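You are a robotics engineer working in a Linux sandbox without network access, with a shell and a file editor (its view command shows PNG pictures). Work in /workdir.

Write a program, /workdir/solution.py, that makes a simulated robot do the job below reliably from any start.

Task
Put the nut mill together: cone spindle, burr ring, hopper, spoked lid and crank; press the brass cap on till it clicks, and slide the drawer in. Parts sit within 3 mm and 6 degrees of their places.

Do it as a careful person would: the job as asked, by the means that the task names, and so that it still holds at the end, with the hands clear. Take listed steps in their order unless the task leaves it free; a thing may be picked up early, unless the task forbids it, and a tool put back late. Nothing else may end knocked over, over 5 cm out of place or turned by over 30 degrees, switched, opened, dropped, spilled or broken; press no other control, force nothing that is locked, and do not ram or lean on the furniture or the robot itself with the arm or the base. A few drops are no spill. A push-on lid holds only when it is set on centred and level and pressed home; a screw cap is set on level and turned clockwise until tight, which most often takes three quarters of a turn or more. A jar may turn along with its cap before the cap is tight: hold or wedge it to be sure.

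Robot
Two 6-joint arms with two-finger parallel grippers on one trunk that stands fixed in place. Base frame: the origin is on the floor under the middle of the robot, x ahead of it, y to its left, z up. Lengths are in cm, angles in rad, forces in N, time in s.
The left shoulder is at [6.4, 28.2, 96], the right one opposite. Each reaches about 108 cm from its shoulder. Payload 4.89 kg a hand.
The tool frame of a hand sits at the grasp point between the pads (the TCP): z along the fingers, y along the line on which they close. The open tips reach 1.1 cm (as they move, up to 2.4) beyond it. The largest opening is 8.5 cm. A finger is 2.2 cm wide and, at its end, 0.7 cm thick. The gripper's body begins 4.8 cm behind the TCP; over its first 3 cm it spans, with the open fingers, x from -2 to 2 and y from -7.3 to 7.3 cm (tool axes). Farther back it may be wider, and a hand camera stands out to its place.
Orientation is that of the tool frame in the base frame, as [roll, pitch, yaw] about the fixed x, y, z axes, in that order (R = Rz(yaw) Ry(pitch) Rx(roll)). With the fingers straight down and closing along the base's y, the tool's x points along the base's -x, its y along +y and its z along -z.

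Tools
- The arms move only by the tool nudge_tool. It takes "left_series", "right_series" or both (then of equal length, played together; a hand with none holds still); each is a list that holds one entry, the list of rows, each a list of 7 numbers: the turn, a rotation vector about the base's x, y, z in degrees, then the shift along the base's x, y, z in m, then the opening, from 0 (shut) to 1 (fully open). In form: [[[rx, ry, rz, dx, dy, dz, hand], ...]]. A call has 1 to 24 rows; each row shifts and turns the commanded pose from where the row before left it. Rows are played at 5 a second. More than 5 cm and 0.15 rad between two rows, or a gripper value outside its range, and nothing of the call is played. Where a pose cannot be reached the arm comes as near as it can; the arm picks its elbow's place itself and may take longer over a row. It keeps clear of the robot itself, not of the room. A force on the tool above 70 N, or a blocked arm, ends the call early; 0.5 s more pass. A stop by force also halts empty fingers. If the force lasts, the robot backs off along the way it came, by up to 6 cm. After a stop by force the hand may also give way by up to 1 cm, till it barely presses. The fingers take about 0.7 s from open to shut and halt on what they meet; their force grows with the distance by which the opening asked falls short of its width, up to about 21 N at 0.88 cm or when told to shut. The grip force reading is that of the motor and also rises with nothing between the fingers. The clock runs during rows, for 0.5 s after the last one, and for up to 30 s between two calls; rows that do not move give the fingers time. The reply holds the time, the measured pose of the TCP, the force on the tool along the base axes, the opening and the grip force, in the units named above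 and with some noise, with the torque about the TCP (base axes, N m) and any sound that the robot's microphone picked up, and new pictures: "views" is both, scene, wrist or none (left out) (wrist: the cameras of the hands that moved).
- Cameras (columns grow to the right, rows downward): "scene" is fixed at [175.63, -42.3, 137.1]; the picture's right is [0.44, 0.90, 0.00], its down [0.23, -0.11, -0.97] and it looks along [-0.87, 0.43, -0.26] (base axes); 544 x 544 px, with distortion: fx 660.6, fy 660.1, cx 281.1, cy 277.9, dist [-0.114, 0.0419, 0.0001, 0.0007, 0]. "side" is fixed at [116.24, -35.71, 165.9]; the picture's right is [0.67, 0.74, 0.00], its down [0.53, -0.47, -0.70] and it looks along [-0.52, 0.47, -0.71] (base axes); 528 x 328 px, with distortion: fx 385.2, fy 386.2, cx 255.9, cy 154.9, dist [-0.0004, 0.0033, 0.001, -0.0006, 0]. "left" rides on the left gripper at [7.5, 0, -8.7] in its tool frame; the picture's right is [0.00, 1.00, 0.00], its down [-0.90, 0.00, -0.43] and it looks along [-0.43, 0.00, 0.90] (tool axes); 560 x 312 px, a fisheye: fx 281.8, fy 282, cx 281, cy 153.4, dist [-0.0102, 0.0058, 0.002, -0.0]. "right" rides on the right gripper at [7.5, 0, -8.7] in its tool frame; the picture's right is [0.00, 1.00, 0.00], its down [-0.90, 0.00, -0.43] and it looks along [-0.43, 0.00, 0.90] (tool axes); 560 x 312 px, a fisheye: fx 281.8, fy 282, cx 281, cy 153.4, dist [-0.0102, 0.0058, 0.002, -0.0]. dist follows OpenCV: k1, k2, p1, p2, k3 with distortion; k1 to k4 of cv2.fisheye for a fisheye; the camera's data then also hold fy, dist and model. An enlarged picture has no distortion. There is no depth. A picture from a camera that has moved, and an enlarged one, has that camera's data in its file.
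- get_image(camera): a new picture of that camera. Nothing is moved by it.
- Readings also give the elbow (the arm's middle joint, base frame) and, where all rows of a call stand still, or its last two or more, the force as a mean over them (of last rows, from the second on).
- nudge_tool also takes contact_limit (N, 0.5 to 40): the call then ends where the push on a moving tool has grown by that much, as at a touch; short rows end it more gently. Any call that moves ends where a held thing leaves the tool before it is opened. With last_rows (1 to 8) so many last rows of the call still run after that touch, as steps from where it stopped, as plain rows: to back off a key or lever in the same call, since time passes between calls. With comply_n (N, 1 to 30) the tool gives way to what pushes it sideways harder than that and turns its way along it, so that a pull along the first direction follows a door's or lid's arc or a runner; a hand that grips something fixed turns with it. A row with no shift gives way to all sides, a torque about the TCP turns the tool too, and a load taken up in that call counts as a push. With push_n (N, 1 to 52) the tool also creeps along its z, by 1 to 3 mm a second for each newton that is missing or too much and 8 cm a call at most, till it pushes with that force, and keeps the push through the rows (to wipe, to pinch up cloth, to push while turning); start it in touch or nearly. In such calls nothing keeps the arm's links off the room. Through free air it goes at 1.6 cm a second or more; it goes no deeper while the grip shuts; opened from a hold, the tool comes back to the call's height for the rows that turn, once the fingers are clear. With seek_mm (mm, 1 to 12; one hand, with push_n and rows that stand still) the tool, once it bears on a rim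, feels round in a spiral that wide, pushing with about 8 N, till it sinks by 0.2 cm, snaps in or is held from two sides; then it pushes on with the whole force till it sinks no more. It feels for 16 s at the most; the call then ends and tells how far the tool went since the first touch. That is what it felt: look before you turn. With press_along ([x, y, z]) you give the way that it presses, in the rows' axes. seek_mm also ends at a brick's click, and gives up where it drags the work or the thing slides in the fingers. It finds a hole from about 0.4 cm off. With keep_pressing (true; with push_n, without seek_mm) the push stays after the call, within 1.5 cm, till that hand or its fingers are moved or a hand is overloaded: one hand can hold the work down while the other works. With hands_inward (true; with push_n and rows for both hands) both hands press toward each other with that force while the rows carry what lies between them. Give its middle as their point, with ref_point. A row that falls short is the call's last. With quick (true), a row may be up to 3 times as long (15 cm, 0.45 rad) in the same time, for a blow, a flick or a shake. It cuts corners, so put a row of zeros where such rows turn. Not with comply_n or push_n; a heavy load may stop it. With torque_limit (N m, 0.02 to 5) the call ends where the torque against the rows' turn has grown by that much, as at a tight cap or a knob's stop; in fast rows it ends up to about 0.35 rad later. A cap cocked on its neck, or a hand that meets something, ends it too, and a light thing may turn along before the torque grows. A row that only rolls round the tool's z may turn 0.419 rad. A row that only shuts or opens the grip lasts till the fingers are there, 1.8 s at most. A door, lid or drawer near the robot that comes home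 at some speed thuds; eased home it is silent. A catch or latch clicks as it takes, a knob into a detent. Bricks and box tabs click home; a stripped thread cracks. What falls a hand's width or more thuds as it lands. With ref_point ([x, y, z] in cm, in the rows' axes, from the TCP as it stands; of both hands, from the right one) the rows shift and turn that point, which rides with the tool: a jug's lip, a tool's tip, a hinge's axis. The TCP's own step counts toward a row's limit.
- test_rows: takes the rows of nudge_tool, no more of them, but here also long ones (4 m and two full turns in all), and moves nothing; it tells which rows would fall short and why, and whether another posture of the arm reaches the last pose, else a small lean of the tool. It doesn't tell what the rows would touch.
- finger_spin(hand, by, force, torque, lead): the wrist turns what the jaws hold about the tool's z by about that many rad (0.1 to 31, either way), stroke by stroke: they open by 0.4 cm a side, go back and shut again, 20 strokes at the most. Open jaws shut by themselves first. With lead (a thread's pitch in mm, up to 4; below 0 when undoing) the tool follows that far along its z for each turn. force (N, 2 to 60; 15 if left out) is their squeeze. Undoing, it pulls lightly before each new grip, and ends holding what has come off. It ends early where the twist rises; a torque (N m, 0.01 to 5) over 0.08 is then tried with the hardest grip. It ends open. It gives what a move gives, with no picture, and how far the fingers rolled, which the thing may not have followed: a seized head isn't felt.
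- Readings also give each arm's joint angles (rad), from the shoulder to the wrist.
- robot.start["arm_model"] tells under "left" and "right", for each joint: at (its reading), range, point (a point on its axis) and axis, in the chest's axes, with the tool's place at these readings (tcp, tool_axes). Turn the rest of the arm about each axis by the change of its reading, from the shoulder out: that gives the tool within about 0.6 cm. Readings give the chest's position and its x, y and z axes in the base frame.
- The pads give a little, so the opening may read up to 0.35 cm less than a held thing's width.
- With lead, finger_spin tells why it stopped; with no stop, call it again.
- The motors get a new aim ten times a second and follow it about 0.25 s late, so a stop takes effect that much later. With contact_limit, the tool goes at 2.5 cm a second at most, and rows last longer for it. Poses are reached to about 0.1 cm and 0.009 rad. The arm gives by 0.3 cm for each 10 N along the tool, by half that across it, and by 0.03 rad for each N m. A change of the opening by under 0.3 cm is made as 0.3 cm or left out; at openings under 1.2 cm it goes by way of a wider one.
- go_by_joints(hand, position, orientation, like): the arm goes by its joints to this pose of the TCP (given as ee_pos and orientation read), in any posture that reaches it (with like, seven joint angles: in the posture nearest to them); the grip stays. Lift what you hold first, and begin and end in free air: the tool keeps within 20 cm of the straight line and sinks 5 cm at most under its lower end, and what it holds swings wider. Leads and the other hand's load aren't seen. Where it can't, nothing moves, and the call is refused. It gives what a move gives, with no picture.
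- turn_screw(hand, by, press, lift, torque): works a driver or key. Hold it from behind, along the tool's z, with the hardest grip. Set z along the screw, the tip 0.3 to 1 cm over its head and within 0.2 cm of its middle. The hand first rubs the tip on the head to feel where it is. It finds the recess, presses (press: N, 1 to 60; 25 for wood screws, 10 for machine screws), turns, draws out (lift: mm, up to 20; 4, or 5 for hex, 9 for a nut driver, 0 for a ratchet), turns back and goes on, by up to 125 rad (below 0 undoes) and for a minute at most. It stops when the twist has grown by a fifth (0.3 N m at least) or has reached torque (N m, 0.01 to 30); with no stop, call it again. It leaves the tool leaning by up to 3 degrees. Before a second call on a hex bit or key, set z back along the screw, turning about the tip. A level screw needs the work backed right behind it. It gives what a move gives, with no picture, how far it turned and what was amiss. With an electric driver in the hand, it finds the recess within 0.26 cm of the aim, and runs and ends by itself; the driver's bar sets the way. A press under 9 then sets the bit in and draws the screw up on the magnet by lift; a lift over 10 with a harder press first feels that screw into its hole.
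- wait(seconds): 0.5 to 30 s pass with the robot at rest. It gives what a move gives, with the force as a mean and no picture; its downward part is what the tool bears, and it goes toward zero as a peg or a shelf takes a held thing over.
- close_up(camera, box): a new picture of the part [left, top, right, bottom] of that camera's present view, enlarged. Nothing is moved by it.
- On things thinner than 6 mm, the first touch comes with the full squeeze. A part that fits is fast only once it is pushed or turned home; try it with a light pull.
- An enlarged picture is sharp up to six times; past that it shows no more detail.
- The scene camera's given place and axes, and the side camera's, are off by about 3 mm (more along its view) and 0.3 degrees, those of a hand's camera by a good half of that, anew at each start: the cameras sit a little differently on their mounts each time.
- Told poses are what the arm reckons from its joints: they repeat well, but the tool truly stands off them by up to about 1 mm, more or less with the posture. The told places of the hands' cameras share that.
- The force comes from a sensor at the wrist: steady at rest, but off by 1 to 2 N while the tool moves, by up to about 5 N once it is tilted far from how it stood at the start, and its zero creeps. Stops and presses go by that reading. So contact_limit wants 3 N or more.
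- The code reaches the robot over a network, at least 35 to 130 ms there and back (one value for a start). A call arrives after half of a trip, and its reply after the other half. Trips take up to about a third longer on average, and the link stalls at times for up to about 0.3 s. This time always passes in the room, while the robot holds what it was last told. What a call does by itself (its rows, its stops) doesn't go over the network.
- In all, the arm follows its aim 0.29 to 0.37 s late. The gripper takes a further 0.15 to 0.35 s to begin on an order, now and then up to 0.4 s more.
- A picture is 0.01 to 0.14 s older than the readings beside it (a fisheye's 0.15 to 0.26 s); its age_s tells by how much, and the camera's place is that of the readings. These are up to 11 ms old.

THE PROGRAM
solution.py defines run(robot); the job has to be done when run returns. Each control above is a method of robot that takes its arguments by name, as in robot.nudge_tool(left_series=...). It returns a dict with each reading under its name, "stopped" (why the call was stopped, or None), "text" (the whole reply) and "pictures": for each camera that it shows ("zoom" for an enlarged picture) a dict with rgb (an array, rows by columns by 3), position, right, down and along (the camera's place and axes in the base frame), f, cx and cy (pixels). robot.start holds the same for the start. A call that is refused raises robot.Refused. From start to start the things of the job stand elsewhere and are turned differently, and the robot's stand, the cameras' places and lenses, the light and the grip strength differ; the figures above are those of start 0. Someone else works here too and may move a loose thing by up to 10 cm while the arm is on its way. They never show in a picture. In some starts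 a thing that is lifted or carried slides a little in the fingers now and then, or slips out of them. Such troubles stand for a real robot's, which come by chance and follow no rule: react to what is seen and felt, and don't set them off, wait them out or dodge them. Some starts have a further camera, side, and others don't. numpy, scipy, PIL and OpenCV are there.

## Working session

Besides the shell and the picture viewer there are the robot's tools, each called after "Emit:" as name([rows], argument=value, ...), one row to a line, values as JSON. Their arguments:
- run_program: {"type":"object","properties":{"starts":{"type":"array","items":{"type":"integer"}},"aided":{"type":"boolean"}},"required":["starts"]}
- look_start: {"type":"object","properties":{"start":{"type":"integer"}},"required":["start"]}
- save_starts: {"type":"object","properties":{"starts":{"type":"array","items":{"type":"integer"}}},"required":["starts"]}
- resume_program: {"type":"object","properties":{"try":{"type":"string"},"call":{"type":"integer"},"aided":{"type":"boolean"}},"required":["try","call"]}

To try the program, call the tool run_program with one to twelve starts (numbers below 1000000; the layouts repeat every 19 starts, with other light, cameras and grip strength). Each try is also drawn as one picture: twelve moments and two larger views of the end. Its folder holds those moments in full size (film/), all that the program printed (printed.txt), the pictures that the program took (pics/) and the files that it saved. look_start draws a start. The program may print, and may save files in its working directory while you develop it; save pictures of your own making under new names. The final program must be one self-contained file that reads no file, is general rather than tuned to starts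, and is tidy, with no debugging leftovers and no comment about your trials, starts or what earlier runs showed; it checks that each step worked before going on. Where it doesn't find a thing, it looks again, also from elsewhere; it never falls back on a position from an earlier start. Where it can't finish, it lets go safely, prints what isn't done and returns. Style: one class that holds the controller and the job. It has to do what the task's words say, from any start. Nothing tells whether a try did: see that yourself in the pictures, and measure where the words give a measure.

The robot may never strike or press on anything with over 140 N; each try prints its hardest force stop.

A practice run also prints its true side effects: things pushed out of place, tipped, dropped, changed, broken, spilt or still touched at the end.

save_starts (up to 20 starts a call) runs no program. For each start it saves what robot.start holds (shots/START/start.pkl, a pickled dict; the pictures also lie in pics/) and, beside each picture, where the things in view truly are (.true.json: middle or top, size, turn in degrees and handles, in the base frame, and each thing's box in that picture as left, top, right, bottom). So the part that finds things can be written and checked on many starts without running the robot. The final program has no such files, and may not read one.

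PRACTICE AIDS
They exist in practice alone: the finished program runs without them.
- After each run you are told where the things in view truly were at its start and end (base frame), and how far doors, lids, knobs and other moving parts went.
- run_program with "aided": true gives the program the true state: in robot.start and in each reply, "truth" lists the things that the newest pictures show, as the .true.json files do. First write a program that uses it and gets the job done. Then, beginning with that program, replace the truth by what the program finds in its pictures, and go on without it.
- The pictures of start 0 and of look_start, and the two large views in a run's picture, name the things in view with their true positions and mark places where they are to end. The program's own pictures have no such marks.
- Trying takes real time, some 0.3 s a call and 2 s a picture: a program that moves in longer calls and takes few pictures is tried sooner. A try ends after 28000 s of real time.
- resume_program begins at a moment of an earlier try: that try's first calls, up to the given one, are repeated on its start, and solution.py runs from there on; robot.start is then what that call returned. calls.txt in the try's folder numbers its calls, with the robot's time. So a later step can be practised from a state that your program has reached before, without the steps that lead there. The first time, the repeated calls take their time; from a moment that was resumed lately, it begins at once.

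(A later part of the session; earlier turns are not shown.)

```bash
cd /workdir; cat src/c_arm.py; sed -n 1,330p src/d_job.py
```

```text
# ---------------------------------------------------------------- the arm and the hand

ARM_BASE = np.array([6.0, 42.0, 96.0])
UPPER_ARM, FOREARM, WRIST_OFFSET, WRIST_LINK, HAND_LENGTH = 42.5, 39.2, 13.4, 10.0, 24.2
FULL_OPENING = 8.5
CAMERA_TILT = 25.5
CAMERA = shift(7.5, 0, -8.8) @ turn(y=-CAMERA_TILT) @ turn(z=90)


def hand_turn(heading, tilt):
    """Fingers down with the camera toward `heading`, then swung that way by `tilt`."""
    return turn(z=heading) @ turn(y=-tilt) @ turn(x=180)


def tip_reach(opening):
    """How far the fingertips stand out beyond the TCP."""
    return np.sqrt(5.7 ** 2 - (opening / 2 - 0.47) ** 2) - 3.23


def hand_balls(opening):
    """Balls (x, y, z, radius) in the tool frame that fill out the hand."""
    w, tip = opening / 2, tip_reach(opening)
    balls = [(x, w + 0.4, tip - z, 0.45) for x in (-0.7, 0, 0.7) for z in (0.4, 1.1, 1.9, 2.7, 3.5)]
    balls += [(x, w + 0.85, tip - z, 0.65) for x in (-0.35, 0.35) for z in (1.3, 2.4, 3.5)]
    for t in np.linspace(0, 1, 5):
        inner = np.array([w + 0.8, tip - 4.6]) * (1 - t) + np.array([1.3, -7.7]) * t
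        outer = np.array([w + 1.8 + 3.6 * t, tip - 4.3 - 4.2 * t])
        if opening > 4:
            outer[0] -= (w - 2) * t
        balls += [(x, *inner, 0.8) for x in (-1.2, 0, 1.2)] + [(x, *outer, 0.85) for x in (-0.6, 0.6)]
    balls += [(0, 1.9, -6.8, 2.0), (0, 4.3, -7.8, 1.5)]
    balls += [(x, -y, z, r) for x, y, z, r in balls]
    balls += [(0, 0, -6.8, 2.0), (8.0, 0, -9.9, 1.9), (5.3, 0, -11.0, 0.9)]
    return np.array(balls + [(0, 0, -z, 4.6) for z in (12, 15, 19, 23, 27)])


def posture(hand, tools):
    """For a stack of tool poses: the room left to the arm's limits, the bearing of the arm's
    plane, and balls along its wrist and forearm. The room is below zero out of reach."""
    base = ARM_BASE * [1, SIDE[hand], 1]
    x_axis, z_axis = tools[:, :3, 0], tools[:, :3, 2]
    wrist = tools[:, :3, 3] - HAND_LENGTH * z_axis - base
    out = np.maximum(np.hypot(wrist[:, 0], wrist[:, 1]), WRIST_OFFSET)
    swing = np.arctan2(wrist[:, 1], wrist[:, 0]) + SIDE[hand] * np.arcsin(WRIST_OFFSET / out)
    ahead = np.c_[np.cos(swing), np.sin(swing), 0 * swing]
    across = np.cross(UP, ahead)
    link = unit(np.cross(z_axis, across))
    end = wrist - WRIST_LINK * link + SIDE[hand] * WRIST_OFFSET * across
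    span = np.linalg.norm(end, axis=1)
    cos = (UPPER_ARM ** 2 + span ** 2 - FOREARM ** 2) / (2 * UPPER_ARM * span)
    rise = np.arctan2(end[:, 2], (end * ahead).sum(axis=1)) + np.arccos(np.clip(cos, -1, 1))
    elbow = UPPER_ARM * (np.cos(rise)[:, None] * ahead + np.sin(rise)[:, None] * UP)
    roll = np.degrees(np.arccos(np.clip(-(x_axis * link).sum(axis=1), -1, 1)))
    room = np.min([UPPER_ARM + FOREARM - 0.8 - span, span - 24, (171 - roll) / 3,
                   (0.85 - np.abs((z_axis * across).sum(axis=1))) * 40], axis=0)
    joint = wrist - WRIST_LINK * link
    centres = [wrist - link * t for t in (5, 10, 12)] + [(joint + end) / 2, end]
    centres += [end + (elbow - end) * t for t in (0.15, 0.3, 0.5)]
    centres = np.stack(centres, axis=1) + base
    return room, np.degrees(swing), np.concatenate([centres, 0 * centres[..., :1] + 5.2], axis=2)


def carried(tools, balls):
    """The balls' places for a stack of tool poses."""
    centres = balls[:, :3] @ tools[:, :3, :3].transpose(0, 2, 1) + tools[:, None, :3, 3]
    return np.concatenate([centres, 0 * centres[..., :1] + balls[:, 3:]], axis=2)


def winding(hand, tools):
    """The hand's heading, counted on through the range that the wrist can turn."""
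    middle = posture(hand, tools)[1] + 180
    return middle + wrap(bearing(tools[:, :3, 1].T) + 90 - middle)


def between(hand, start, end, fractions):
    """Tool poses along a straight move that turns the way round that the wrist can go."""
    ends = np.array([start, end])
    heading = winding(hand, ends)
    first, last = (turn(z=-h) @ pose for h, pose in zip(heading, ends))
    t = np.array(fractions)[:, None]
    swings = Rotation.from_rotvec((heading[0] + t * (heading[1] - heading[0])) * UP, degrees=True)
    tilts = Rotation.from_rotvec(t * turn_between(first, last), degrees=True)
    tools = np.tile(start, (len(t), 1, 1))
    tools[:, :3, :3] = (swings * tilts).as_matrix() @ first[:3, :3]
    tools[:, :3, 3] += t * (end - start)[:3, 3]
    return tools


def straight(hand, start, end, step=3.0, angle=7.0):
    """The poses of a straight move in steps of at most the given size, without the start."""
    turns = Rotation.from_matrix(between(hand, start, end, np.linspace(0, 1, 9))[:, :3, :3])
    swept = 8 * np.degrees((turns[1:] * turns[:-1].inv()).magnitude().max())
    count = int(max(np.linalg.norm(end[:3, 3] - start[:3, 3]) / step, swept / angle)) + 1
    return between(hand, start, end, np.arange(1, count + 1) / count)


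def raised(pose, *heights):
    return np.array([shift(z=height) @ pose for height in heights])


def cheapest_way(stops, rates, true_cost):
    """The legs of a cheap way from the first of the stops to the second. A leg's cost is guessed
    from the rates per length at its ends and middle, and worked out once it looks worth taking."""
    fit_ones = np.r_[0, 1, 2 + np.argsort(rates[2:])[:300]]
    places, ends = stops[fit_ones], rates[fit_ones]
    middles = rates[cKDTree(stops).query((places[:, None] + places) / 2)[1]]
    lengths = np.linalg.norm(places[:, None] - places, axis=2) + 1
    costs = lengths * (ends[:, None] + middles + ends) / 3
    known = np.zeros(costs.shape, bool)
    while True:
        before, way = dijkstra(costs, indices=0, return_predecessors=True)[1], [1]
        while way[0] > 0:
            way.insert(0, before[way[0]])
        fresh = [leg for leg in zip(way, way[1:]) if not known[leg]]
        if not fresh:
            return list(zip(fit_ones[way], fit_ones[way[1:]]))
        for i, j in fresh:
            costs[i, j], known[i, j] = true_cost(fit_ones[i], fit_ones[j]) + 1, True
        costs[~known] *= 1.005

# ---------------------------------------------------------------- the job

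# width: of the part between the pads. opening: on the way in and out. spots: (bearing in the
# part's frame, ahead, aside) of the grip. height: of the pads' lowest corner. tilts: the cost of
# each tilt of the hand. frame: in which all this is given.
Grip = namedtuple("Grip", "width opening spots height tilts frame", defaults=[np.eye(4)])
# place: in the case's frame. way: out of the seat. depth: how far out it first touches.
# clear: how far out it is free to move sideways. guide: the part it is lined up on.
Seat = namedtuple("Seat", "place yaws way depth clear guide")
Plan = namedtuple("Plan", "hand grip hold goal cost")


def tilts_near(best):
    return {tilt: ((tilt - best) / 22) ** 2 for tilt in (-25, -12, 0, 12, 25, 35, 45, 60)}


def flipped(height):
    return shift(z=height) @ turn(y=180)


ROUND, SQUARE = range(0, 360, 15), range(0, 360, 90)
CENTRED = [(about, 0, 0) for about in ROUND]
CLEAR_OF_LUGS = [(about, 0, 0) for about in ROUND if 40 < about % 180 < 140]
GRIPS = {
    "case": Grip(3.5, 5.3, [(a, 0, s) for a in (90, 270) for s in (-4.35, 4.35)], 7.5, tilts_near(0)),
    "spindle": Grip(1.2, 3.6, CENTRED, 8.3, tilts_near(25)),
    "ring": Grip(5.15, 7.0, CLEAR_OF_LUGS, 1.35, tilts_near(35)),
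    "hopper": Grip(0.35, 2.2, [(a, 0, s) for a in ROUND for s in (-4.78, 4.78)], 4.45, tilts_near(0)),
    "lid": Grip(2.6, 4.4, CENTRED, 1.3, tilts_near(25)),
    "crank": Grip(2.4, 4.0, [(a, 0, 0) for a in ROUND if 40 < a < 320], 0.6, tilts_near(25)),
    "cap": Grip(2.1, 3.8, CENTRED, 0.25, tilts_near(25)),
    "drawer": Grip(7.2, 8.5, [(180, -x, 0) for x in (2.0, 2.8, 3.6)], 1.0, tilts_near(25)),
}
ASTRIDE_KNOB = Grip(3.2, 3.2, [(0, 8.4, 0), (180, -8.4, 0)], 1.2, tilts_near(35))
ON_THE_CAP = Grip(0.0, 0.0, CENTRED, 2.2, tilts_near(0))

# A part that has fallen is turned upright, by way of its side if it is upside down.
STEEP = {tilt: (abs(tilt) / 65) ** 4 for tilt in (-90, -65, -55, -45, -30, 0, 30, 45, 55, 65, 90)}
LYING_SPINDLE = Grip(1.2, 3.6, CENTRED, 5.0, {45: 0.5, 55: 0.0, 65: 0.5, 75: 2.0})
FROM_BELOW = {
    "ring": Grip(5.15, 7.0, CLEAR_OF_LUGS, 0.3, STEEP, flipped(2.4)),
    "hopper": Grip(6.06, 7.8, CENTRED, 4.3, STEEP, flipped(5.5)),
    "cap": Grip(2.1, 3.8, CENTRED, 0.2, STEEP, flipped(1.82)),
}
ON_ITS_SIDE = {
    "spindle": [turn(y=96.8)], "hopper": [turn(y=66)], "cap": [turn(y=90)],
    "ring": [turn(y=90) @ turn(z=roll) for roll in (0, -35, 35)],
    "crank": [turn(z=90) @ turn(x=80), turn(z=-90) @ turn(x=-80)],
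}

SEATS = {
    "spindle": Seat(shift(z=5.13), SQUARE, UP, 1.35, 4.6, "case"),
    "ring": Seat(shift(z=7.3), (0, 180), UP, 1.2, 12.2, "case"),
    "hopper": Seat(shift(z=8.5), ROUND, UP, 1.2, 11.0, "ring"),
    "lid": Seat(shift(z=13.25), ROUND, UP, 5.15, 6.3, "spindle"),
    "crank": Seat(shift(z=16.05), SQUARE, UP, 2.3, 3.4, "spindle"),
    "cap": Seat(shift(z=17.52), ROUND, UP, 0.8, 2.0, "spindle"),
    "drawer": Seat(shift(5.2, 0, 1.14), (0,), np.array([1.0, 0, 0]), 5.9, 6.4, "case"),
}
DRAWER_HOME = shift(0.33, 0, 1.0)
DRAWER_LANE = np.array([(x, y, z) for x in np.arange(7, 20.1, 1) for y in np.arange(-5, 5.1, 1)
                        for z in (1, 3) if x < 18.1 or z > 2 > abs(y)])

YAWS = {"case": range(0, 180, 5), "hopper": [0], "lid": range(0, 120, 6), "drawer": range(0, 360, 4),
        "crank": range(0, 360, 4), "block": range(0, 90, 6), "ring": range(0, 180, 15), "cap": [0]}
SURVEY_PLACES = {"left": ((1, 42), (5, 26), (-4, 10)), "right": ((-2, -28), (3, -12), (-0.5, 4))}
RISK_ALLOWED = 7.0
SETBACKS_ALLOWED = 12


def hold_for(grip, spot, tilt):
    """The tool's pose in the part's frame."""
    about, ahead, aside = spot
    tip, turned = tip_reach(grip.width), hand_turn(0, tilt)
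    bite = apply(turned, (np.interp(tilt, (-60, -40, -25, 25, 40, 60), (0, 1, 1, -1, -1, 0)) / 2,
                          0, tip - 0.3))
    lowest = apply(turned, [(-1.1, 0, tip), (1.1, 0, tip)])[:, 2].min()
    return grip.frame @ turn(z=about) @ shift(ahead - bite[0], aside, grip.height - lowest) @ turned


def holds_on(grip, pose):
    """All holds of a grip, each drawn up a little if a fingertip would meet the counter."""
    holds = np.array([hold_for(grip, spot, tilt) for spot in grip.spots for tilt in grip.tilts])
    tips = [(x, y * (grip.width / 2 + 0.7), tip_reach(grip.width), 0) for x in (-1.1, 1.1) for y in (-1, 1)]
    lowest = carried(pose @ holds, np.array(tips))[..., 2].min(axis=1)
    holds[:, :3, 3] += np.outer(np.clip(COUNTER + 0.12 - lowest, 0, 0.5), pose[2, :3])
    return holds


def rests(name):
    """The ways in which a part can lie, each with the yaws that tell apart how it is turned."""
    ways = [(turn(), YAWS[name])] if name in YAWS else []
    ways += [(turn(y=180), YAWS[name])] if name in FROM_BELOW else []
    ways += [(turned, range(0, 360, 6)) for turned in ON_ITS_SIDE.get(name, [])]
    return [(laid(SHAPES[name], turned), yaws) for turned, yaws in ways]


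def overlap(body, others, gap=0.0):
    """Whether the (model, pose) body comes nearer than `gap` to one of the others."""
    return any(distance(*a, apply(b[1], b[0].edges[:, :3]), gap).min() < gap
               for other in others for a, b in ((body, other), (other, body)))


class Setback(Exception):
    """A step went wrong and has to be tried again."""


class MillAssembler:
    def __init__(self, robot):
        self.robot = robot
        self.readings = dict(robot.start)
        self.heard = ""
        self.hand = "right"
        self.aim = self.tool()
        self.opening = FULL_OPENING
        self.camera_error = {}
        self.parts = {}
        self.clutter = cKDTree(np.zeros((1, 3)))
        self.work_area = None
        self.mounted = []
        self.fallen = set()
        self.tried = {}
        self.drawer_shut = False
        self.held = None
        self.grip = None
        self.in_hand = np.eye(4)
        self.taken_from = np.eye(4)

    # ------------------------------------------------------------ moving

    def tool(self):
        pose = shift(*self.readings[self.hand + "_ee_pos"])
        angles = self.readings[self.hand + "_orientation"]
        pose[:3, :3] = Rotation.from_euler("xyz", angles).as_matrix()
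        return pose

    def finger_gap(self):
        return self.readings[self.hand + "_opening"]

    def play(self, tools, **options):
        """Leads the working hand through the poses. Returns why it was stopped, if it was."""
        while len(tools):
            tools = [*straight(self.hand, self.aim, tools[0], 4.5, 8.0), *tools[1:]]
            batch, tools = tools[:24], tools[24:]
            rows = [[*turn_between(a, b), *(b - a)[:3, 3] / 100, self.opening / FULL_OPENING]
                    for a, b in zip([self.aim, *batch], batch)]
            series = {self.hand + "_series": [np.array(rows).tolist()]}
            reply = self.robot.nudge_tool(**series, views="none", **options)
            self.readings.update(reply)
            self.heard += str(reply.get("heard", ""))
            self.aim, stopped = batch[-1], reply["stopped"]
            self.keep_track(batch, stopped)
            if self.held and (self.finger_gap() < 0.12 or "left the tool" in str(stopped)):
                name, self.held = self.held, None
                self.fallen.add(name)
                del self.parts[name]
                raise Setback(f"the {name} slipped out of the fingers")
            if stopped or np.linalg.norm((self.aim - batch[-1])[:3, 3]) > 3:
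                return stopped or "the arm fell short"
        return None

    def keep_track(self, tools, stopped):
        """Draws the aim toward the measured pose. The arm comes to rest a little off each time,
        so one reading is only half believed."""
        now = self.tool()
        if stopped:
            self.aim = min(tools, key=lambda tool: np.linalg.norm(tool[:3, 3] - now[:3, 3]))
        off = now[:3, 3] - self.aim[:3, 3]
        share = 0.5 if np.linalg.norm(off) < 0.4 else 1.0
        place = self.aim[:3, 3] + share * off
        self.aim = turn(*share * turn_between(self.aim, now)) @ self.aim
        self.aim[:3, 3] = place

    def move(self, goal, step=1.5):
        return self.play([*straight(self.hand, self.aim, goal, step), goal])

    def feel(self, goal, step=0.1, limit=4.0):
        """A slow move that ends at a touch."""
        return self.play(straight(self.hand, self.aim, goal, step), contact_limit=limit)

    def ease(self, goal, step=0.5):
        """A slow move on which nothing should be met."""
        if self.feel(goal, step, limit=6.0):
            raise Setback("the hand met something")

    def set_fingers(self, opening):
        self.opening = opening
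        self.play([self.aim] * 4)

    def bodies(self, *without):
        return [(SHAPES[name], pose) for name, pose in self.parts.items() if name not in without]

    def clearance(self, hand, tools, balls, bodies, margin):
        """For each tool pose: the room to the arm's limits, the gap to each of the bodies and
        lastly to the counter, and each ball's gap to the clutter."""
        room, _, arm = posture(hand, tools)
        balls = np.concatenate([carried(tools, balls), arm], axis=1)
        centres, radii = balls[..., :3], balls[..., 3]
        gaps = [distance(*body, centres, radii.ravel() + margin) for body in bodies]
        gaps = (np.array(gaps + [centres[..., 2] - COUNTER]) - radii).min(axis=2)
        return room, gaps, self.clutter.query(centres, distance_upper_bound=8)[0] - radii

    def risk(self, hand, tools, balls, bodies, margin=1.5):
        """For each tool pose, a cost for coming near things and limits; infinite past them."""
        fine, costs = posture(hand, tools)[0] >= 0, np.full(len(tools), np.inf)
        room, gaps, loose = self.clearance(hand, tools[fine], balls, bodies, margin)
        cost = (np.maximum(1 - gaps / margin, 0) ** 2).sum(axis=0)
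        crowding = np.maximum(1 - loose / (margin + 0.5), 0) ** 2
        cost += 6 * crowding.max(axis=1) + 0.1 * crowding.sum(axis=1)
        cost += 2 * np.maximum(1 - room / 4, 0) ** 2
        costs[fine] = np.where(gaps.min(axis=0) < 0, np.inf, cost)
        return costs

    def room_around(self, points, names):
        gaps = [distance(SHAPES[name], self.parts[name], points, 3) for name in names]
        return np.min(gaps + [self.clutter.query(points)[0]], axis=0)

    def hazard(self, name, points):
        """How bad a place it is for the part to come down under each of the points: on other
        things, behind the case, or outside the area that the parts show to be counter."""
        ground = points * [1, 1, 0] + (COUNTER + 0.5) * UP
        inside = np.array([cv2.pointPolygonTest(self.work_area, p[:2], True) for p in ground])
        room = self.room_around(ground, set(self.parts) - {name}) - radius_of(SHAPES[name])
        behind = ground[:, 0] - self.parts["case"][0, 3]
        return (2 * np.maximum(1 - inside / 5, 0) ** 2 + 2 * np.clip(1 - room / 4, 0, 1)
                + np.maximum(behind / 8, 0) ** 2)

    def strain(self, tools):
        """The cost of passing through each tool pose, and its gap to the nearest thing."""
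        balls, fall = hand_balls(self.finger_gap()), 0.0
        if self.held:
            load = np.pad(apply(self.in_hand, skin(SHAPES[self.held])), ((0, 0), (0, 1)))
            balls, load = np.vstack([balls, load]), carried(tools, load)[..., :3]
            height = np.maximum(load[..., 2].min(axis=1) - COUNTER, 0)
            fall = height / 6 + (1 + height / 10) * self.hazard(self.held, load.mean(axis=1))
        room, gaps, loose = self.clearance(self.hand, tools, balls, self.bodies(self.held), 2.5)
        gap = np.min([*gaps[:-1], 2 * gaps[-1], loose.min(axis=1) - 0.5], axis=0)
        limits = 3 * np.maximum(1 - room / 3, 0) ** 2 + 500 * (room < 0)
        return 1 + fall + limits + 8 * np.maximum(2.5 - gap, 0) ** 3, gap

    def route(self, goal):
        """A short way to the goal that is clear of everything, and low if there is a load."""
        hand, start = self.hand, self.aim
        direct = straight(hand, start, goal)
        if self.strain(direct)[0].max() < 2:
            return direct
        ends = np.array([start[:3, 3], goal[:3, 3]])
        middle = ends.mean(axis=0)
        mill = self.parts["case"][:3, 3] if "case" in self.parts else middle
        rings = [mill + compass(*ring) for ring in ((4, 120), (11, 45), (16, 40), (22, 36))]
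        places = np.vstack([ends, ends - [5, 0, 0], middle, middle + compass(10, 90), *rings,
                            (56, 25 * SIDE[hand], 0)])
        levels = [ends[:, 2].max(), *(ends[:, 2].min() + np.array([0, 4, 9, 16, 25]))]
        turns = between(hand, start, goal, (0, 0.5, 1))
        if not self.held and np.ptp(winding(hand, turns)) > 90:
            turns[1] = hand_turn(winding(hand, turns)[1], 0)
        stops = np.array([start, goal] + [shift(*([x, y, z] - tool[:3, 3])) @ tool for tool in turns
                                          for x, y, _ in places for z in levels])
        turned = np.r_[0, 1, np.repeat((0, 0.5, 1), len(places) * len(levels))]
        steps = np.c_[stops[:, :3, 3] / 3, turned * len(straight(hand, start, goal, 999))]
        legs = cheapest_way(steps, self.strain(stops)[0],
                            lambda i, j: self.strain(straight(hand, stops[i], stops[j]))[0].sum())
        return np.concatenate([straight(hand, stops[i], stops[j]) for i, j in legs])

    def travel(self, goal):
        """Follows a route to the goal; slowly and by feel where it comes near something."""
        route = self.route(goal)
        if posture(self.hand, route)[0][2:].min(initial=0) < -1:
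            raise Setback("there is no way within the arm's reach")
        near = self.strain(route)[1] < 1.2
        near[1:] |= near[:-1].copy()
        for part in np.split(np.arange(len(route)), np.flatnonzero(np.diff(near)) + 1):
            tools, caution = [*route[part], route[part[-1]]], {}
            if near[part[0]]:
                legs = zip([self.aim, *tools], tools)
                tools = np.concatenate([straight(self.hand, *leg, 0.5, 3) for leg in legs])
                caution = {"contact_limit": 8.0}
            if self.play(tools, **caution):
                raise Setback("the arm was stopped on its way")

    def park(self):
        self.travel(shift(38, 48 * SIDE[self.hand], 124) @ hand_turn(180, 0))

    def use(self, hand):
        """Makes this the working hand, with the other one out of its way."""
        if hand != self.hand:
            self.park()
            self.hand = hand
            self.aim = self.tool()
            self.opening = min(self.finger_gap(), FULL_OPENING)

    # ------------------------------------------------------------ looking

    def picture(self, frame):
        """An enlarged view of that box of the working hand's camera."""
        picture = self.robot.close_up(camera=self.hand, box=frame)["pictures"]["zoom"]
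        told, tool = shift(*picture["position"]), self.tool()
        axes = np.c_[picture["right"], picture["down"], picture["along"]]
        told[:3, :3] = Rotation.from_matrix(axes).as_matrix()
        error = self.camera_error.get(self.hand, np.eye(4))
        balls = carried(tool[None], hand_balls(self.finger_gap()))[0]
        if self.held:
            self.parts[self.held] = tool @ self.in_hand
        return make_view(picture, tool @ error @ inverse(tool) @ told, balls)

    def zoom(self, points):
        """An enlarged view of the points, placed by a rough model of the fisheye."""
        lens = self.robot.start["pictures"][self.hand]
        size = np.array(lens["rgb"].shape[1::-1])
        local = apply(inverse(self.tool() @ CAMERA), points)
        angle = np.arctan2(np.linalg.norm(local[:, :2], axis=1), local[:, 2])
        pixels = [lens["cx"], lens["cy"]] + lens["f"] * angle[:, None] * unit(local[:, :2])
        low, high = np.clip([pixels.min(axis=0), pixels.max(axis=0)], 0, size)
        half = np.clip(0.5 * (high - low).max() + 12, 47, size.min() / 2)
        middle = np.clip((low + high) / 2, half, size - half)
        return self.picture([int(round(v)) for v in (*(middle - half), *(middle + half))])

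    def view_of(self, name):
        return self.zoom(apply(self.parts[name], SHAPES[name].edges[:, :3]))

    def calibrate(self):
        """Finds how far the camera is off its told place, from how it sees the fingers."""
        errors = []
        for opening in (2.0, 3.0, 4.2):
            self.set_fingers(opening)
            model, tool = pads(self.finger_gap(), tip_reach(self.finger_gap())), self.tool()
            view = self.zoom(apply(tool, model.edges[:, :3]))._replace(balls=np.zeros((0, 4)))
            found = fit(model, tool, [view], (0.18, 0.18, 0.18, 0, 0, 0))
            errors.append((inverse(found.pose) @ tool)[:3, 3] * (found.support > 0.5))
        self.camera_error[self.hand] = shift(*np.median(errors, axis=0))
```

```bash
cd /workdir; sed -n 330,920p src/d_job.py | head -c 29900
```

```text
        self.camera_error[self.hand] = shift(*np.median(errors, axis=0))

    def survey(self):
        """Overlapping views from above, with one hand after the other."""
        views = []
        for hand in sorted(SIDE, key=lambda hand: hand == self.hand):
            self.use(hand)
            places = SURVEY_PLACES[hand]
            for x, heading, tilt in ((52, 60, 25.5), (67, 60, 25.5), (82, 55, 25.5), (94, 30, 35)):
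                places = places[::-1]
                for dx, y in places:
                    turned = hand_turn(-SIDE[hand] * heading, tilt)
                    tool = shift(x + dx, y, COUNTER + 40) @ turned @ shift(*-CAMERA[:3, 3])
                    if posture(hand, tool[None])[0][0] > 0:
                        self.travel(tool)
                        if hand not in self.camera_error:
                            self.calibrate()
                        if self.opening < FULL_OPENING:
                            self.set_fingers(FULL_OPENING)
                        views.append(self.picture([128, 0, 434, 306]))
        return views

    def take_stock(self):
        """Finds the case, the loose parts and whatever else stands on the counter."""
        views = self.survey()

        def refined(name, pose):
            near = sorted(views, key=lambda v: np.linalg.norm(v.camera[:3, 3] - pose[:3, 3]))
            return fit(SHAPES[name], pose, near[:5], (0.2, 0.2, 0, 0, 0, 3), None, self.bodies(name))

        layer = fuser([flatten(view, []) for view in views])
        case = search(layer, SHAPES["case"], np.eye(4), YAWS["case"], 1)[0][1]
        if self.mounted:
            before = self.parts["case"]
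            case = case @ turn(z=90 * round(bearing((inverse(case) @ before)[:3, 0]) / 90))
        self.parts = {name: case @ inverse(before) @ self.parts[name] for name in self.mounted}
        self.parts["case"] = case
        self.shift_mill(refined("case", case).pose @ inverse(case))

        flat_views = [flatten(view, self.bodies()) for view in views]
        layer = fuser(flat_views)
        for name in YAWS:
            if name not in self.parts and name not in self.fallen:
                for _, pose in search(layer, SHAPES[name], np.eye(4), YAWS[name]):
                    found = refined(name, pose)
                    if found.support > 0.45 and not overlap((SHAPES[name], pose), self.bodies()):
                        self.parts[name] = found.pose
                        break
        if "block" in self.parts and "spindle" not in self.fallen:
            self.parts.setdefault("spindle", self.parts["block"] @ shift(z=0.5))
        if self.work_area is None:
            points = [apply(pose, skin(model))[:, :2] for model, pose in self.bodies()]
            self.work_area = cv2.convexHull(np.float32(np.vstack(points)))
        points = raised_points(flat_views, layer)
        self.map_clutter(points)
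        for name in SEATS:
            if name not in self.parts:
                self.find_fallen(name, layer)
                self.map_clutter(points)

    def map_clutter(self, points):
        """What stands up from the counter and is not a known part is taken to be solid."""
        for model, pose in self.bodies():
            points = points[solid_distance(bounds(model), apply(inverse(pose), points)) > 1.5]
        columns = np.vstack([solid_things(points) - drop * UP for drop in range(13)])
        self.clutter = cKDTree(np.unique(columns[columns[:, 2] > COUNTER], axis=0))

    def find_fallen(self, name, layer):
        """Looks closely at the places where the part seems likeliest to lie, in any way."""
        model, tried = SHAPES[name], []
        leads = [lead for rest, yaws in rests(name) for lead in search(layer, model, rest, yaws, 3)]
        for _, pose in sorted(leads, key=lambda lead: -lead[0]):
            place = apply(pose, middle_of(model))
            if len(tried) < 4 and all(np.linalg.norm((place - other)[:2]) > 2 for other in tried):
                tried.append(place)
                if self.examine(name, pose):
                    return
        raise Setback(f"the {name} is not to be seen")

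    def examine(self, name, guess):
        """Tells from several sides whether the part lies about there, and how."""
        model, others, views = SHAPES[name], self.bodies(name), []
        self.parts[name], place = guess, apply(guess, middle_of(model))
        eyes = np.vstack([place + compass(r, 30) + 18 * UP for r in (7, 12)])
        eyes = eyes[[unhidden(place[None], eye, others)[0] for eye in eyes]]
        while len(eyes) and len(views) < 3:
            self.vantage(eyes, place)
            views.append(self.zoom(place + compass(radius_of(model) + 1.5, 45)))
            eyes = eyes[np.linalg.norm(eyes - views[-1].camera[:3, 3], axis=1) > 9]
        del self.parts[name]

        def fitted(pose, spread):
            frame = shift(*apply(pose, middle_of(model))) @ turn(z=bearing(pose[:3, 2]))
            found = fit(model, pose, views, spread, frame, others)
            paint = paint_likeness(model, found.pose, views, others) or 0.0
            return Fit(found.pose, found.support * (0.6 + 0.4 * paint))

        seeds = [shift(*place[:2], COUNTER) @ turn(z=yaw) @ rest for rest, yaws in rests(name)
                 for yaw in yaws[::max(1, len(yaws) // 12)]]
        rough = [fitted(seed, (0.6, 0.6, 0.05, 0, 0, 8)) for seed in seeds if views]
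        rough.sort(key=lambda found: -found.support)
        best = max((fitted(found.pose, (0.1, 0.1, 0.1, 6, 4, 3)) for found in rough[:5]),
                   key=lambda found: found.support, default=Fit(guess, 0.0))
        if best.support > 0.5:
            self.parts[name] = best.pose
        return name in self.parts

    def vantage(self, eyes, point):
        """Takes a hand's camera to the handiest of the places, with the point in its view."""
        options = []
        tools = np.array([shift(*eye) @ hand_turn(heading, tilt) @ shift(*-CAMERA[:3, 3])
                          for eye in eyes for heading in ROUND for tilt in (0, 25, 45, 60)])
        seen = unit(np.array([apply(inverse(tool @ CAMERA), point) for tool in tools]))
        off = np.hypot(seen[:, 0] / 0.5, (seen[:, 1] + 0.1) / 0.25)
        tools, off = tools[off < 1], off[off < 1]
        for hand in SIDE:
            cost = self.risk(hand, tools, hand_balls(FULL_OPENING), self.bodies(), 2.5)
            swing = winding(hand, tools) - winding(hand, self.aim[None])
            cost += 0.3 * off ** 2 + (np.abs(swing) / 150 if hand == self.hand else 1.5)
            options.append((cost.min(), hand, tools[cost.argmin()]))
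        cost, hand, tool = min(options, key=lambda option: option[0])
        if np.isinf(cost):
            raise Setback("there is no place to look from")
        self.use(hand)
        self.travel(tool)
        if self.opening < FULL_OPENING:
            self.set_fingers(FULL_OPENING)

    def measure(self, name, view, spread, frame=None):
        """Fits a part to the view, starting from where it is thought to be. A loose part that
        does not fit well there is looked for farther off."""
        pose, model, others = self.parts[name], SHAPES[name], self.bodies(name)
        frame = shift(*pose[:3, 3]) if frame is None else frame
        found = fit(model, pose, [view], spread, frame, others)
        if found.support < 0.7 and name not in self.mounted:
            wider = fit(model, pose, [view], 3 * np.array(spread), frame, others)
            found = wider if wider.support > max(found.support + 0.08, 0.7) else found
        if found.support < 0.55:
            raise Setback(f"the {name} is not where it was")
        return found.pose

    def shift_mill(self, motion):
        self.parts.update({part: motion @ self.parts[part] for part in ("case", *self.mounted)})

    def sight_mill(self, name, view, spread, frame=None):
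        """Measures a part of the mill. The rest of it is taken to be off by as much."""
        pose = self.measure(name, view, spread, frame)
        motion = pose @ inverse(self.parts[name])
        if name != "case":
            point = (pose if frame is None else frame)[:3, 3]
            motion = shift(*apply(motion, point) - point)
        self.shift_mill(motion)
        self.parts[name] = pose

    def sight_case(self):
        view = self.view_of("case")
        self.sight_mill("case", view, (0.25, 0.25, 0.1, 0, 0, 1.5))
        return view

    def find_front(self):
        """The case looks the same both ways round from above; its label tells the front."""
        self.vantage(apply(self.parts["case"], [(x, y, 24) for x in (-16, 16) for y in (-5, 0, 5)]),
                     apply(self.parts["case"], (0, 0, 6)))
        view = self.sight_case()
        self.parts["case"] = max((self.parts["case"] @ turn(z=yaw) for yaw in (0, 180)),
                                 key=lambda pose: paint_likeness(SHAPES["case"], pose, [view]))

    # ------------------------------------------------------------ handling

    def plan(self, name, grip, goals, way_in=lambda tool: [tool], later=0.0):
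        """The hand, the hold and the goal with the least risk, both here and at the goal.
        Ways that were tried before are liked less.
        way_in: gives the poses that lead to one of the tool. later: a cost for each goal."""
        pose, others = self.parts[name], self.bodies(name)
        shut = hand_balls(grip.width + 0.4)
        both = np.vstack([shut, hand_balls(grip.opening)])
        all_holds = holds_on(grip, pose)
        liking = np.tile(list(grip.tilts.values()), len(grip.spots))

        def worst(hand, ways, balls, bodies):
            return self.risk(hand, np.concatenate(ways), balls, bodies).reshape(len(ways), -1).max(1)

        options = [(np.inf, Plan(self.hand, grip, np.eye(4), goals[0], np.inf))]
        for hand in SIDE:
            downs = [raised(tool, 0, 2, 4.5, 7) for tool in pose @ all_holds]
            here = worst(hand, downs, both, self.bodies()) + liking
            holds, here = all_holds[np.isfinite(here)], here[np.isfinite(here)]
            if not len(holds):
                continue
            ends = np.concatenate([goal @ holds for goal in goals])
            _, first, same = np.unique(np.round(ends * 50), True, True, axis=0)
            there = worst(hand, [way_in(tool) for tool in ends[first]], shut, others)
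            there += worst(hand, [raised(tool, 0, 3, 7) for tool in ends[first]], both, others)
            cost = there[same].reshape(len(goals), -1) + here + later
            swing = winding(hand, ends).reshape(cost.shape) - winding(hand, pose @ holds)
            way = (ends.reshape(*cost.shape, 4, 4) - pose @ holds) @ [0, 0, -20, 1]
            effort = cost + np.abs(swing) / 150 + np.linalg.norm(way[..., :2], axis=2) / 40
            for heading in self.tried.get((name, hand), []):
                effort += 2 * np.exp(-((winding(hand, pose @ holds) - heading) / 40) ** 2)
            i, j = np.unravel_index(effort.argmin(), cost.shape)
            options.append((effort[i, j], Plan(hand, grip, holds[j], goals[i], cost[i, j])))
        return min(options, key=lambda option: option[0])[1]

    def reach(self, name, plan):
        """Looks closely at the part and comes down around it."""
        if np.isinf(plan.cost):
            raise Setback(f"no hand can take the {name} to its place")
        self.use(plan.hand)
        heading = winding(plan.hand, self.parts[name] @ plan.hold[None])[0]
        self.tried.setdefault((name, plan.hand), []).append(heading)
        self.set_fingers(plan.grip.opening)
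        self.travel(shift(z=7) @ self.parts[name] @ plan.hold)
        self.parts[name] = self.measure(name, self.view_of(name), (0.3, 0.3, 0.05, 0, 0, 3))
        for height in (3, 1.5, 0):
            self.ease(shift(z=height) @ self.parts[name] @ plan.hold)
        self.parts[name] = self.measure(name, self.view_of(name), (0.1, 0.1, 0.05, 0, 0, 1))
        self.ease(self.parts[name] @ plan.hold)

    def grasp(self, name, plan):
        self.reach(name, plan)
        self.grip = plan.grip
        self.set_fingers(0.0)
        if abs(self.finger_gap() - self.grip.width) > min(0.5, 0.7 * self.grip.width):
            self.set_fingers(self.grip.opening)
            raise Setback(f"the fingers missed the {name}")
        self.held, self.taken_from = name, self.parts[name]
        self.in_hand = inverse(self.tool()) @ self.taken_from

    def pick_up(self, name, plan):
        """A part that is on the spindle is drawn off it."""
        self.grasp(name, plan)
        x, y, z = (inverse(self.parts["case"] @ SEATS[name].place) @ self.taken_from)[:3, 3]
        on_mill = np.hypot(x, y) < 6 and name != "drawer"
        self.move(shift(z=max(SEATS[name].clear - z, 3) if on_mill else 3) @ self.aim, 0.8)
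        self.measure_load()

    def measure_load(self):
        """The part may have shifted in the fingers."""
        self.parts[self.held] = self.tool() @ self.in_hand
        bite = self.tool() @ shift(z=tip_reach(self.finger_gap()) - 0.8)
        pose = self.measure(self.held, self.view_of(self.held), (0.2, 0.06, 0.2, 1, 3, 1.5), bite)
        self.in_hand = inverse(self.tool()) @ pose

    def let_go(self):
        name, self.held = self.held, None
        self.parts[name] = self.tool() @ self.in_hand
        self.set_fingers(self.grip.opening)
        self.ease(shift(z=7) @ self.aim)

    def insert(self, goal, out, slack=0.35):
        """Eases the load to the goal, against the direction `out`. Where it catches, it is drawn
        back, measured again and tried a little to one side. Returns whether it got there."""
        across = unit(np.cross(out, (0.1, 1, 0)))
        offsets = [radius * apply(turn(*out * angle), across)
                   for radius in (0.09, 0.18) for angle in (0, 120, 240, 60, 180, 300)]
        for offset in [0 * out, 0 * out, *offsets]:
            tool = shift(*offset) @ goal @ inverse(self.in_hand)
            self.move(shift(*out * ((self.aim - tool)[:3, 3] @ out)) @ tool, 0.2)
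            self.feel(shift(*out * -0.25) @ tool)
            if (self.tool() - tool)[:3, 3] @ out < slack:
                return True
            self.move(shift(*out * 0.4) @ self.aim, 0.2)
            self.measure_load()
        return False

    def put_down(self, goal):
        """Brings the load over the goal, and lowers it until it stands on something."""
        self.travel(shift(z=3) @ goal @ inverse(self.in_hand))
        with self.noting_setbacks():
            self.measure_load()
        if self.held:
            self.move(shift(z=2.5) @ goal @ inverse(self.in_hand), 0.5)
            self.feel(shift(z=-2) @ goal @ inverse(self.in_hand), 0.15)
            self.let_go()

    def plan_relay(self, name):
        """A plan to set a part down on a free spot: upright, or else on its side with its top
        toward the robot, from where it can be turned upright next."""
        model, pose = SHAPES[name], self.parts[name]
        spots = self.parts["case"][:3, 3] + np.vstack([compass(r, 20) for r in (13, 17, 22, 28)])
        cost = self.hazard(name, spots) + np.linalg.norm(spots - pose[:3, 3], axis=1) / 40
        spots = [shift(x, y, COUNTER) for x, y, _ in spots[np.argsort(cost)[:3]]]
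        ways = [] if name == "spindle" else [(turn(z=yaw), 0) for yaw in ROUND]
        if lean(pose) > 30:
            ways += [(turn(z=yaw) @ side, 6 + abs(yaw - 180) / 45) for yaw in range(90, 271, 30)
                     for side in ON_ITS_SIDE.get(name, [])]
            if name != "crank" and lean(pose) < 135:
                ways += [(turn(z=yaw - bearing(pose[:3, 2])) @ shift(*-pose[:3, 3]) @ pose,
                          5 + abs(yaw - 180) / 45) for yaw in range(120, 241, 30)]
        grip = LYING_SPINDLE if name == "spindle" else GRIPS[name]
        grip = grip._replace(tilts=STEEP, spots=CENTRED if name == "ring" else grip.spots)
        if lean(pose) > 135:
            grip = FROM_BELOW[name]
        goals = [spot @ laid(model, turned) for spot in spots for turned, _ in ways]
        return self.plan(name, grip, goals, later=np.array([[c] for _ in spots for _, c in ways]))

    def relay(self, name, plan):
        self.pick_up(name, plan)
        self.put_down(plan.goal)
        if name not in self.parts or not self.examine(name, self.parts[name]):
            raise Setback(f"the {name} did not stay where it was put")

    # ------------------------------------------------------------ the steps

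    def foresee(self, changed, steps):
        """The highest risk of the steps if the parts stood as `changed` says."""
        real, cost = self.parts, 0.0
        case = changed.get("case", real["case"])
        for name in steps:
            earlier = list(SEATS)[len(self.mounted):list(SEATS).index(name)]
            self.parts = {**real, **{n: case @ SEATS[n].place for n in earlier}, **changed}
            if "crank" in earlier and "crank" not in changed:
                del self.parts["crank"]
            cost = max(cost, self.plan_mount(name).cost)
            if name == "drawer":
                self.parts[name] = case @ SEATS[name].place
                cost = max(cost, self.plan_push().cost)
            if cost > RISK_ALLOWED:
                steps.sort(key=lambda step: step != name)
                break
        self.parts = real
        return cost

    def choose_stand(self):
        """A plan to drag the case a little so that every part can be brought to it, the drawer
        too. None if it stands well enough as it is."""
        case = self.parts["case"]
        loose = [name for name in self.parts if name != "case"]
        steps = [name for name in SEATS if name not in self.fallen][::-1]
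        walls = np.vstack([square(6.4, 0.7), square(6.1, 4), square(6.1, 8)])[:, :3]
        room = min(self.room_around(apply(case, walls), loose).min() - 0.2, 1.5)
        shifts = [(0, 0, 0)] + [*compass(2.5, 45), *compass(4.5, 45)]
        changes = sorted(((by, yaw) for by in shifts for yaw in range(-170, 180, 10)),
                         key=lambda c: np.linalg.norm(c[0]) + 0.3 * c[0][0] + abs(c[1]) / 10)
        options = []
        for change in changes:
            by, yaw = change
            way = [shift(*t * np.array(by)) @ case @ turn(z=t * yaw) for t in np.linspace(1, 0, 7)]
            stays = change is changes[0]
            lane = self.room_around(apply(way[0], DRAWER_LANE), {"block"} & set(loose)).min()
            if lane < (0.7 if stays else 1.5):
                continue
            if min(self.room_around(apply(pose, walls), loose).min() for pose in way) < room:
                continue
            plan = None if stays else self.plan("case", GRIPS["case"], way[:1])
            cost = 0.0 if stays else plan.cost
            if cost <= RISK_ALLOWED:
                cost = self.foresee({"case": way[0]}, steps)
                options.append((cost, plan))
            if cost <= RISK_ALLOWED - (0 if stays else 1.5):
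                break
        return min(options, key=lambda option: option[0], default=(0, None))[1]

    def drag_case(self, plan):
        """The case lags behind the hand as it turns, so it is measured on the way."""
        self.grasp("case", plan)
        with self.noting_setbacks():
            for _ in range(3):
                goal = plan.goal @ inverse(self.in_hand)
                self.play([*straight(self.hand, self.aim, goal, 0.3, 2.0), goal])
                pose = self.measure("case", self.view_of("case"), (0.5, 0.5, 0.1, 0, 0, 8))
                self.in_hand = inverse(self.tool()) @ pose
                if np.linalg.norm(turn_between(pose, plan.goal)) < 1.5:
                    break
        self.held = "case"
        self.let_go()
        self.parts["case"] = upright(self.parts["case"])
        self.sight_case()

    def lookout(self, name, tool, back):
        """The tool's pose at the seat, drawn out and back to see past its load."""
        seat = SEATS[name]
        out = self.parts["case"][:3, :3] @ (seat.clear * seat.way + (1 - seat.way[2]) * np.r_[2, 0, 3])
        return shift(*(out - back * np.cross(UP, tool[:3, 1]) * seat.way[2])) @ tool

    def best_lookout(self, name, tool):
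        guide, balls = SEATS[name].guide, hand_balls(self.finger_gap())
        marks = apply(self.parts[guide], SHAPES[guide].edges[:, :3])
        marks = marks[marks[:, 2] > marks[:, 2].max() - 2.5]
        options = []
        for back in range(2, 11):
            stand = self.lookout(name, tool, back)
            load, fingers = (SHAPES[name], stand @ self.in_hand), carried(stand[None], balls[:-7])[0]
            eye = (stand @ CAMERA)[:3, 3]
            seen = [unhidden(marks + 0.5 * way, eye, [load], fingers) for way in np.eye(3) - 0.5]
            cost = self.risk(self.hand, stand[None], balls, self.bodies(name))[0]
            options.append((cost + 0.1 * back - 3 * np.mean(seen), back, stand))
        return min(options)[2]

    def way_in(self, name, tool):
        seat = SEATS[name]
        out = self.parts["case"][:3, :3] @ seat.way
        tools = [shift(*out * d) @ tool for d in np.linspace(0, seat.clear, 4)]
        return tools + [self.lookout(name, tool, 6)]

    def goals(self, name):
        """The poses in which the part is seated."""
        seat, base = SEATS[name], self.parts["case"].copy()
        if seat.guide == "spindle":
            top = apply(self.parts["spindle"], (0, 0, 12.8))
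            base = shift(*top[:2], base[2, 3]) @ turn(z=bearing(self.parts["spindle"][:3, 0]))
        elif seat.guide == "ring":
            base[:2, 3] = apply(self.parts["ring"], (0, 0, 2.4))[:2]
        return [base @ seat.place @ turn(z=yaw) for yaw in seat.yaws]

    def plan_mount(self, name):
        """The crank has to point where it leaves room for the last steps."""
        goals, later = self.goals(name), 0.0
        if name == "crank":
            steps = [step for step in ("drawer", "cap") if step in self.parts]
            later = np.clip([[self.foresee({name: goal}, steps) - 3] for goal in goals], 0, 50)
        grip = LYING_SPINDLE if name == "spindle" and lean(self.parts[name]) > 30 else GRIPS[name]
        return self.plan(name, grip, goals, lambda tool: self.way_in(name, tool), later)

    def plan_push(self):
        return self.plan("drawer", ASTRIDE_KNOB, [self.parts["case"] @ shift(x=-1.3) @ DRAWER_HOME])

    def sight_spindle(self):
        """Measures the spindle's top, which has some play and may have turned."""
        view = self.zoom(apply(self.parts["spindle"] @ shift(z=12.9), compass(1.4, 45)))
        for spread in (0.2, 0.06):
            top = self.parts["spindle"] @ shift(z=12.4)
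            self.sight_mill("spindle", view, (spread, spread, 0.03, 0.3, 0.3, 90 * spread), top)

    def line_up(self, name, goal):
        """Holds the load next to its seat and measures both. Returns the pose that seats it."""
        guide = SEATS[name].guide
        for _ in range(3):
            self.travel(self.best_lookout(name, goal @ inverse(self.in_hand)))
            self.measure_load()
            if guide == "spindle":
                self.sight_spindle()
            else:
                self.sight_case()
            if guide == "ring":
                self.sight_mill("ring", self.view_of("ring"), (0.06, 0.06, 0.02, 0, 0, 1))
            balls, others, options = hand_balls(self.finger_gap()), self.bodies(name), []
            for pose in self.goals(name):
                way = np.array(self.way_in(name, pose @ inverse(self.in_hand))[:-1])
                swing = np.linalg.norm(turn_between(self.parts[name], pose))
                options.append((self.risk(self.hand, way, balls, others).max() + swing / 10, swing, pose))
            cost, swing, goal = min(options, key=lambda option: option[0])
            if np.isfinite(cost) and swing < 12:
                return goal
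        raise Setback(f"the {name} cannot be lined up with its seat")

    def make_ready(self, name):
        """The plan to mount a part, which is first set down anew if it lies badly."""
        for _ in range(4):
            plan = self.plan_mount(name)
            lying = lean(self.parts[name]) > 30
            if name == "spindle" and not lying:
                break
            if plan.cost <= RISK_ALLOWED and (name == "spindle" or not lying):
                break
            other = self.plan_relay(name)
            if other.cost + 3 > plan.cost and not lying:
                break
            self.relay(name, other)
        else:
            raise Setback(f"the {name} cannot be turned upright")
        return plan

    def mount(self, name):
        """Takes the part, lines it up with its seat, eases it in and lets go."""
        seat, plan = SEATS[name], self.make_ready(name)
        self.pick_up(name, plan)
        goal = self.line_up(name, plan.goal)
        out = self.parts["case"][:3, :3] @ seat.way
        self.heard = ""
        try:
            for height in (seat.clear, seat.depth + 0.7, seat.depth + 0.4):
                self.ease(shift(*out * height) @ goal @ inverse(self.in_hand))
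            if not self.insert(goal, out, 2.0 if name == "drawer" else 0.35):
                raise Setback(f"the {name} does not go in")
        except Setback:
            if self.held:
                self.feel(shift(*out * seat.clear) @ goal @ inverse(self.in_hand), 0.5, 10)
            raise
        if name == "cap":
            self.press()
        self.fallen.discard(name)
        self.let_go()

    def clicked(self):
        return "snap" in self.heard or "click" in self.heard

    def press(self):
        for force in (10, 15, 22, 30):
            if not self.clicked():
                self.play([self.aim] * 8, push_n=force, press_along=[0, 0, -1])
        self.move(shift(z=0.25) @ self.aim, 0.1)

    def press_cap_home(self):
        """Presses on the cap's top with the shut fingers."""
        self.reach("cap", self.plan("cap", ON_THE_CAP, [self.parts["cap"]]))
        self.feel(shift(z=-1.5) @ self.aim)
        self.press()
        self.ease(shift(z=7) @ self.aim)

    def off_place(self, name, place, spread):
        """Looks at a part of the mill, and gives its pose relative to that place in the case."""
        self.sight_case()
        frame = shift(*self.parts[name][:3, 3]) @ turn(z=bearing(self.parts["case"][:3, 0]))
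        self.parts[name] = self.measure(name, self.view_of(name), spread, frame)
        return inverse(self.parts["case"] @ place) @ self.parts[name]

    def seated(self, name):
        off = self.off_place(name, SEATS[name].place, (0.15, 0.15, 0.12, 1.5, 1.5, 2))
        return np.linalg.norm(off[:2, 3]) < 0.4 and abs(off[2, 3]) < 0.3 and lean(off) < 8

    def install(self, name):
        """Mounts a part until it is seen to sit in its place."""
        for _ in range(3):
            self.mount(name)
            if name == "cap" and not self.clicked():
                self.press_cap_home()
            if name == "drawer" or name == "cap" and self.clicked() or self.seated(name):
                self.mounted.append(name)
                if name == "lid":
                    self.sight_spindle()
                return
        raise Setback(f"the {name} does not sit in its place")

    def shut_drawer(self):
        """Pushes on the drawer's front, with a fingertip on either side of its knob."""
        for force in (6, 10, 15):
            self.reach("drawer", self.plan_push())
            home, out = self.parts["case"] @ DRAWER_HOME, self.parts["case"][:3, 0]
            left = (self.parts["drawer"] - home)[:3, 3] @ out
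            self.feel(shift(*out * -(left + 2.2)) @ self.aim, 0.12, force)
            self.parts["drawer"] = home
            self.move(shift(*out * 1.5) @ self.aim, 0.5)
            self.ease(shift(z=7) @ self.aim)
            if self.off_place("drawer", DRAWER_HOME, (0.5, 0.05, 0.02, 0, 0, 0.5))[0, 3] < 0.2:
                self.drawer_shut = True
                return
        raise Setback("the drawer does not shut")

    def work(self):
        """Takes stock and does the steps that are left."""
        self.take_stock()
        if not self.mounted:
            self.find_front()
            for _ in range(3):
                plan = self.choose_stand()
                if plan is None:
                    break
                self.drag_case(plan)
        for name in SEATS:
            if name not in self.mounted:
                self.install(name)
        self.shut_drawer()

    def recover(self):
        """Puts the load back where it was taken from, or draws the empty hand up."""
        if self.held:
            self.fallen.add(self.held)
            self.put_down(self.taken_from)
        else:
            self.feel(shift(z=5) @ self.aim, 0.5, 10)

    @contextmanager
    def noting_setbacks(self):
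        try:
            yield
        except (Setback, self.robot.Refused) as setback:
            print(f"Setback: {setback}.")

    def assemble(self):
        for _ in range(SETBACKS_ALLOWED):
            with self.noting_setbacks():
                self.work()
                break
            for _ in range(3):
                with self.noting_setbacks():
                    self.recover()
                    break
        with self.noting_setbacks():
            self.park()
        if not self.drawer_shut:
            left = [f"mounting the {name}" for name in SEATS if name not in self.mounted]
            print("Not done:", ", ".join(left + ["shutting the drawer"]))


def run(robot):
    MillAssembler(robot).assemble()
```

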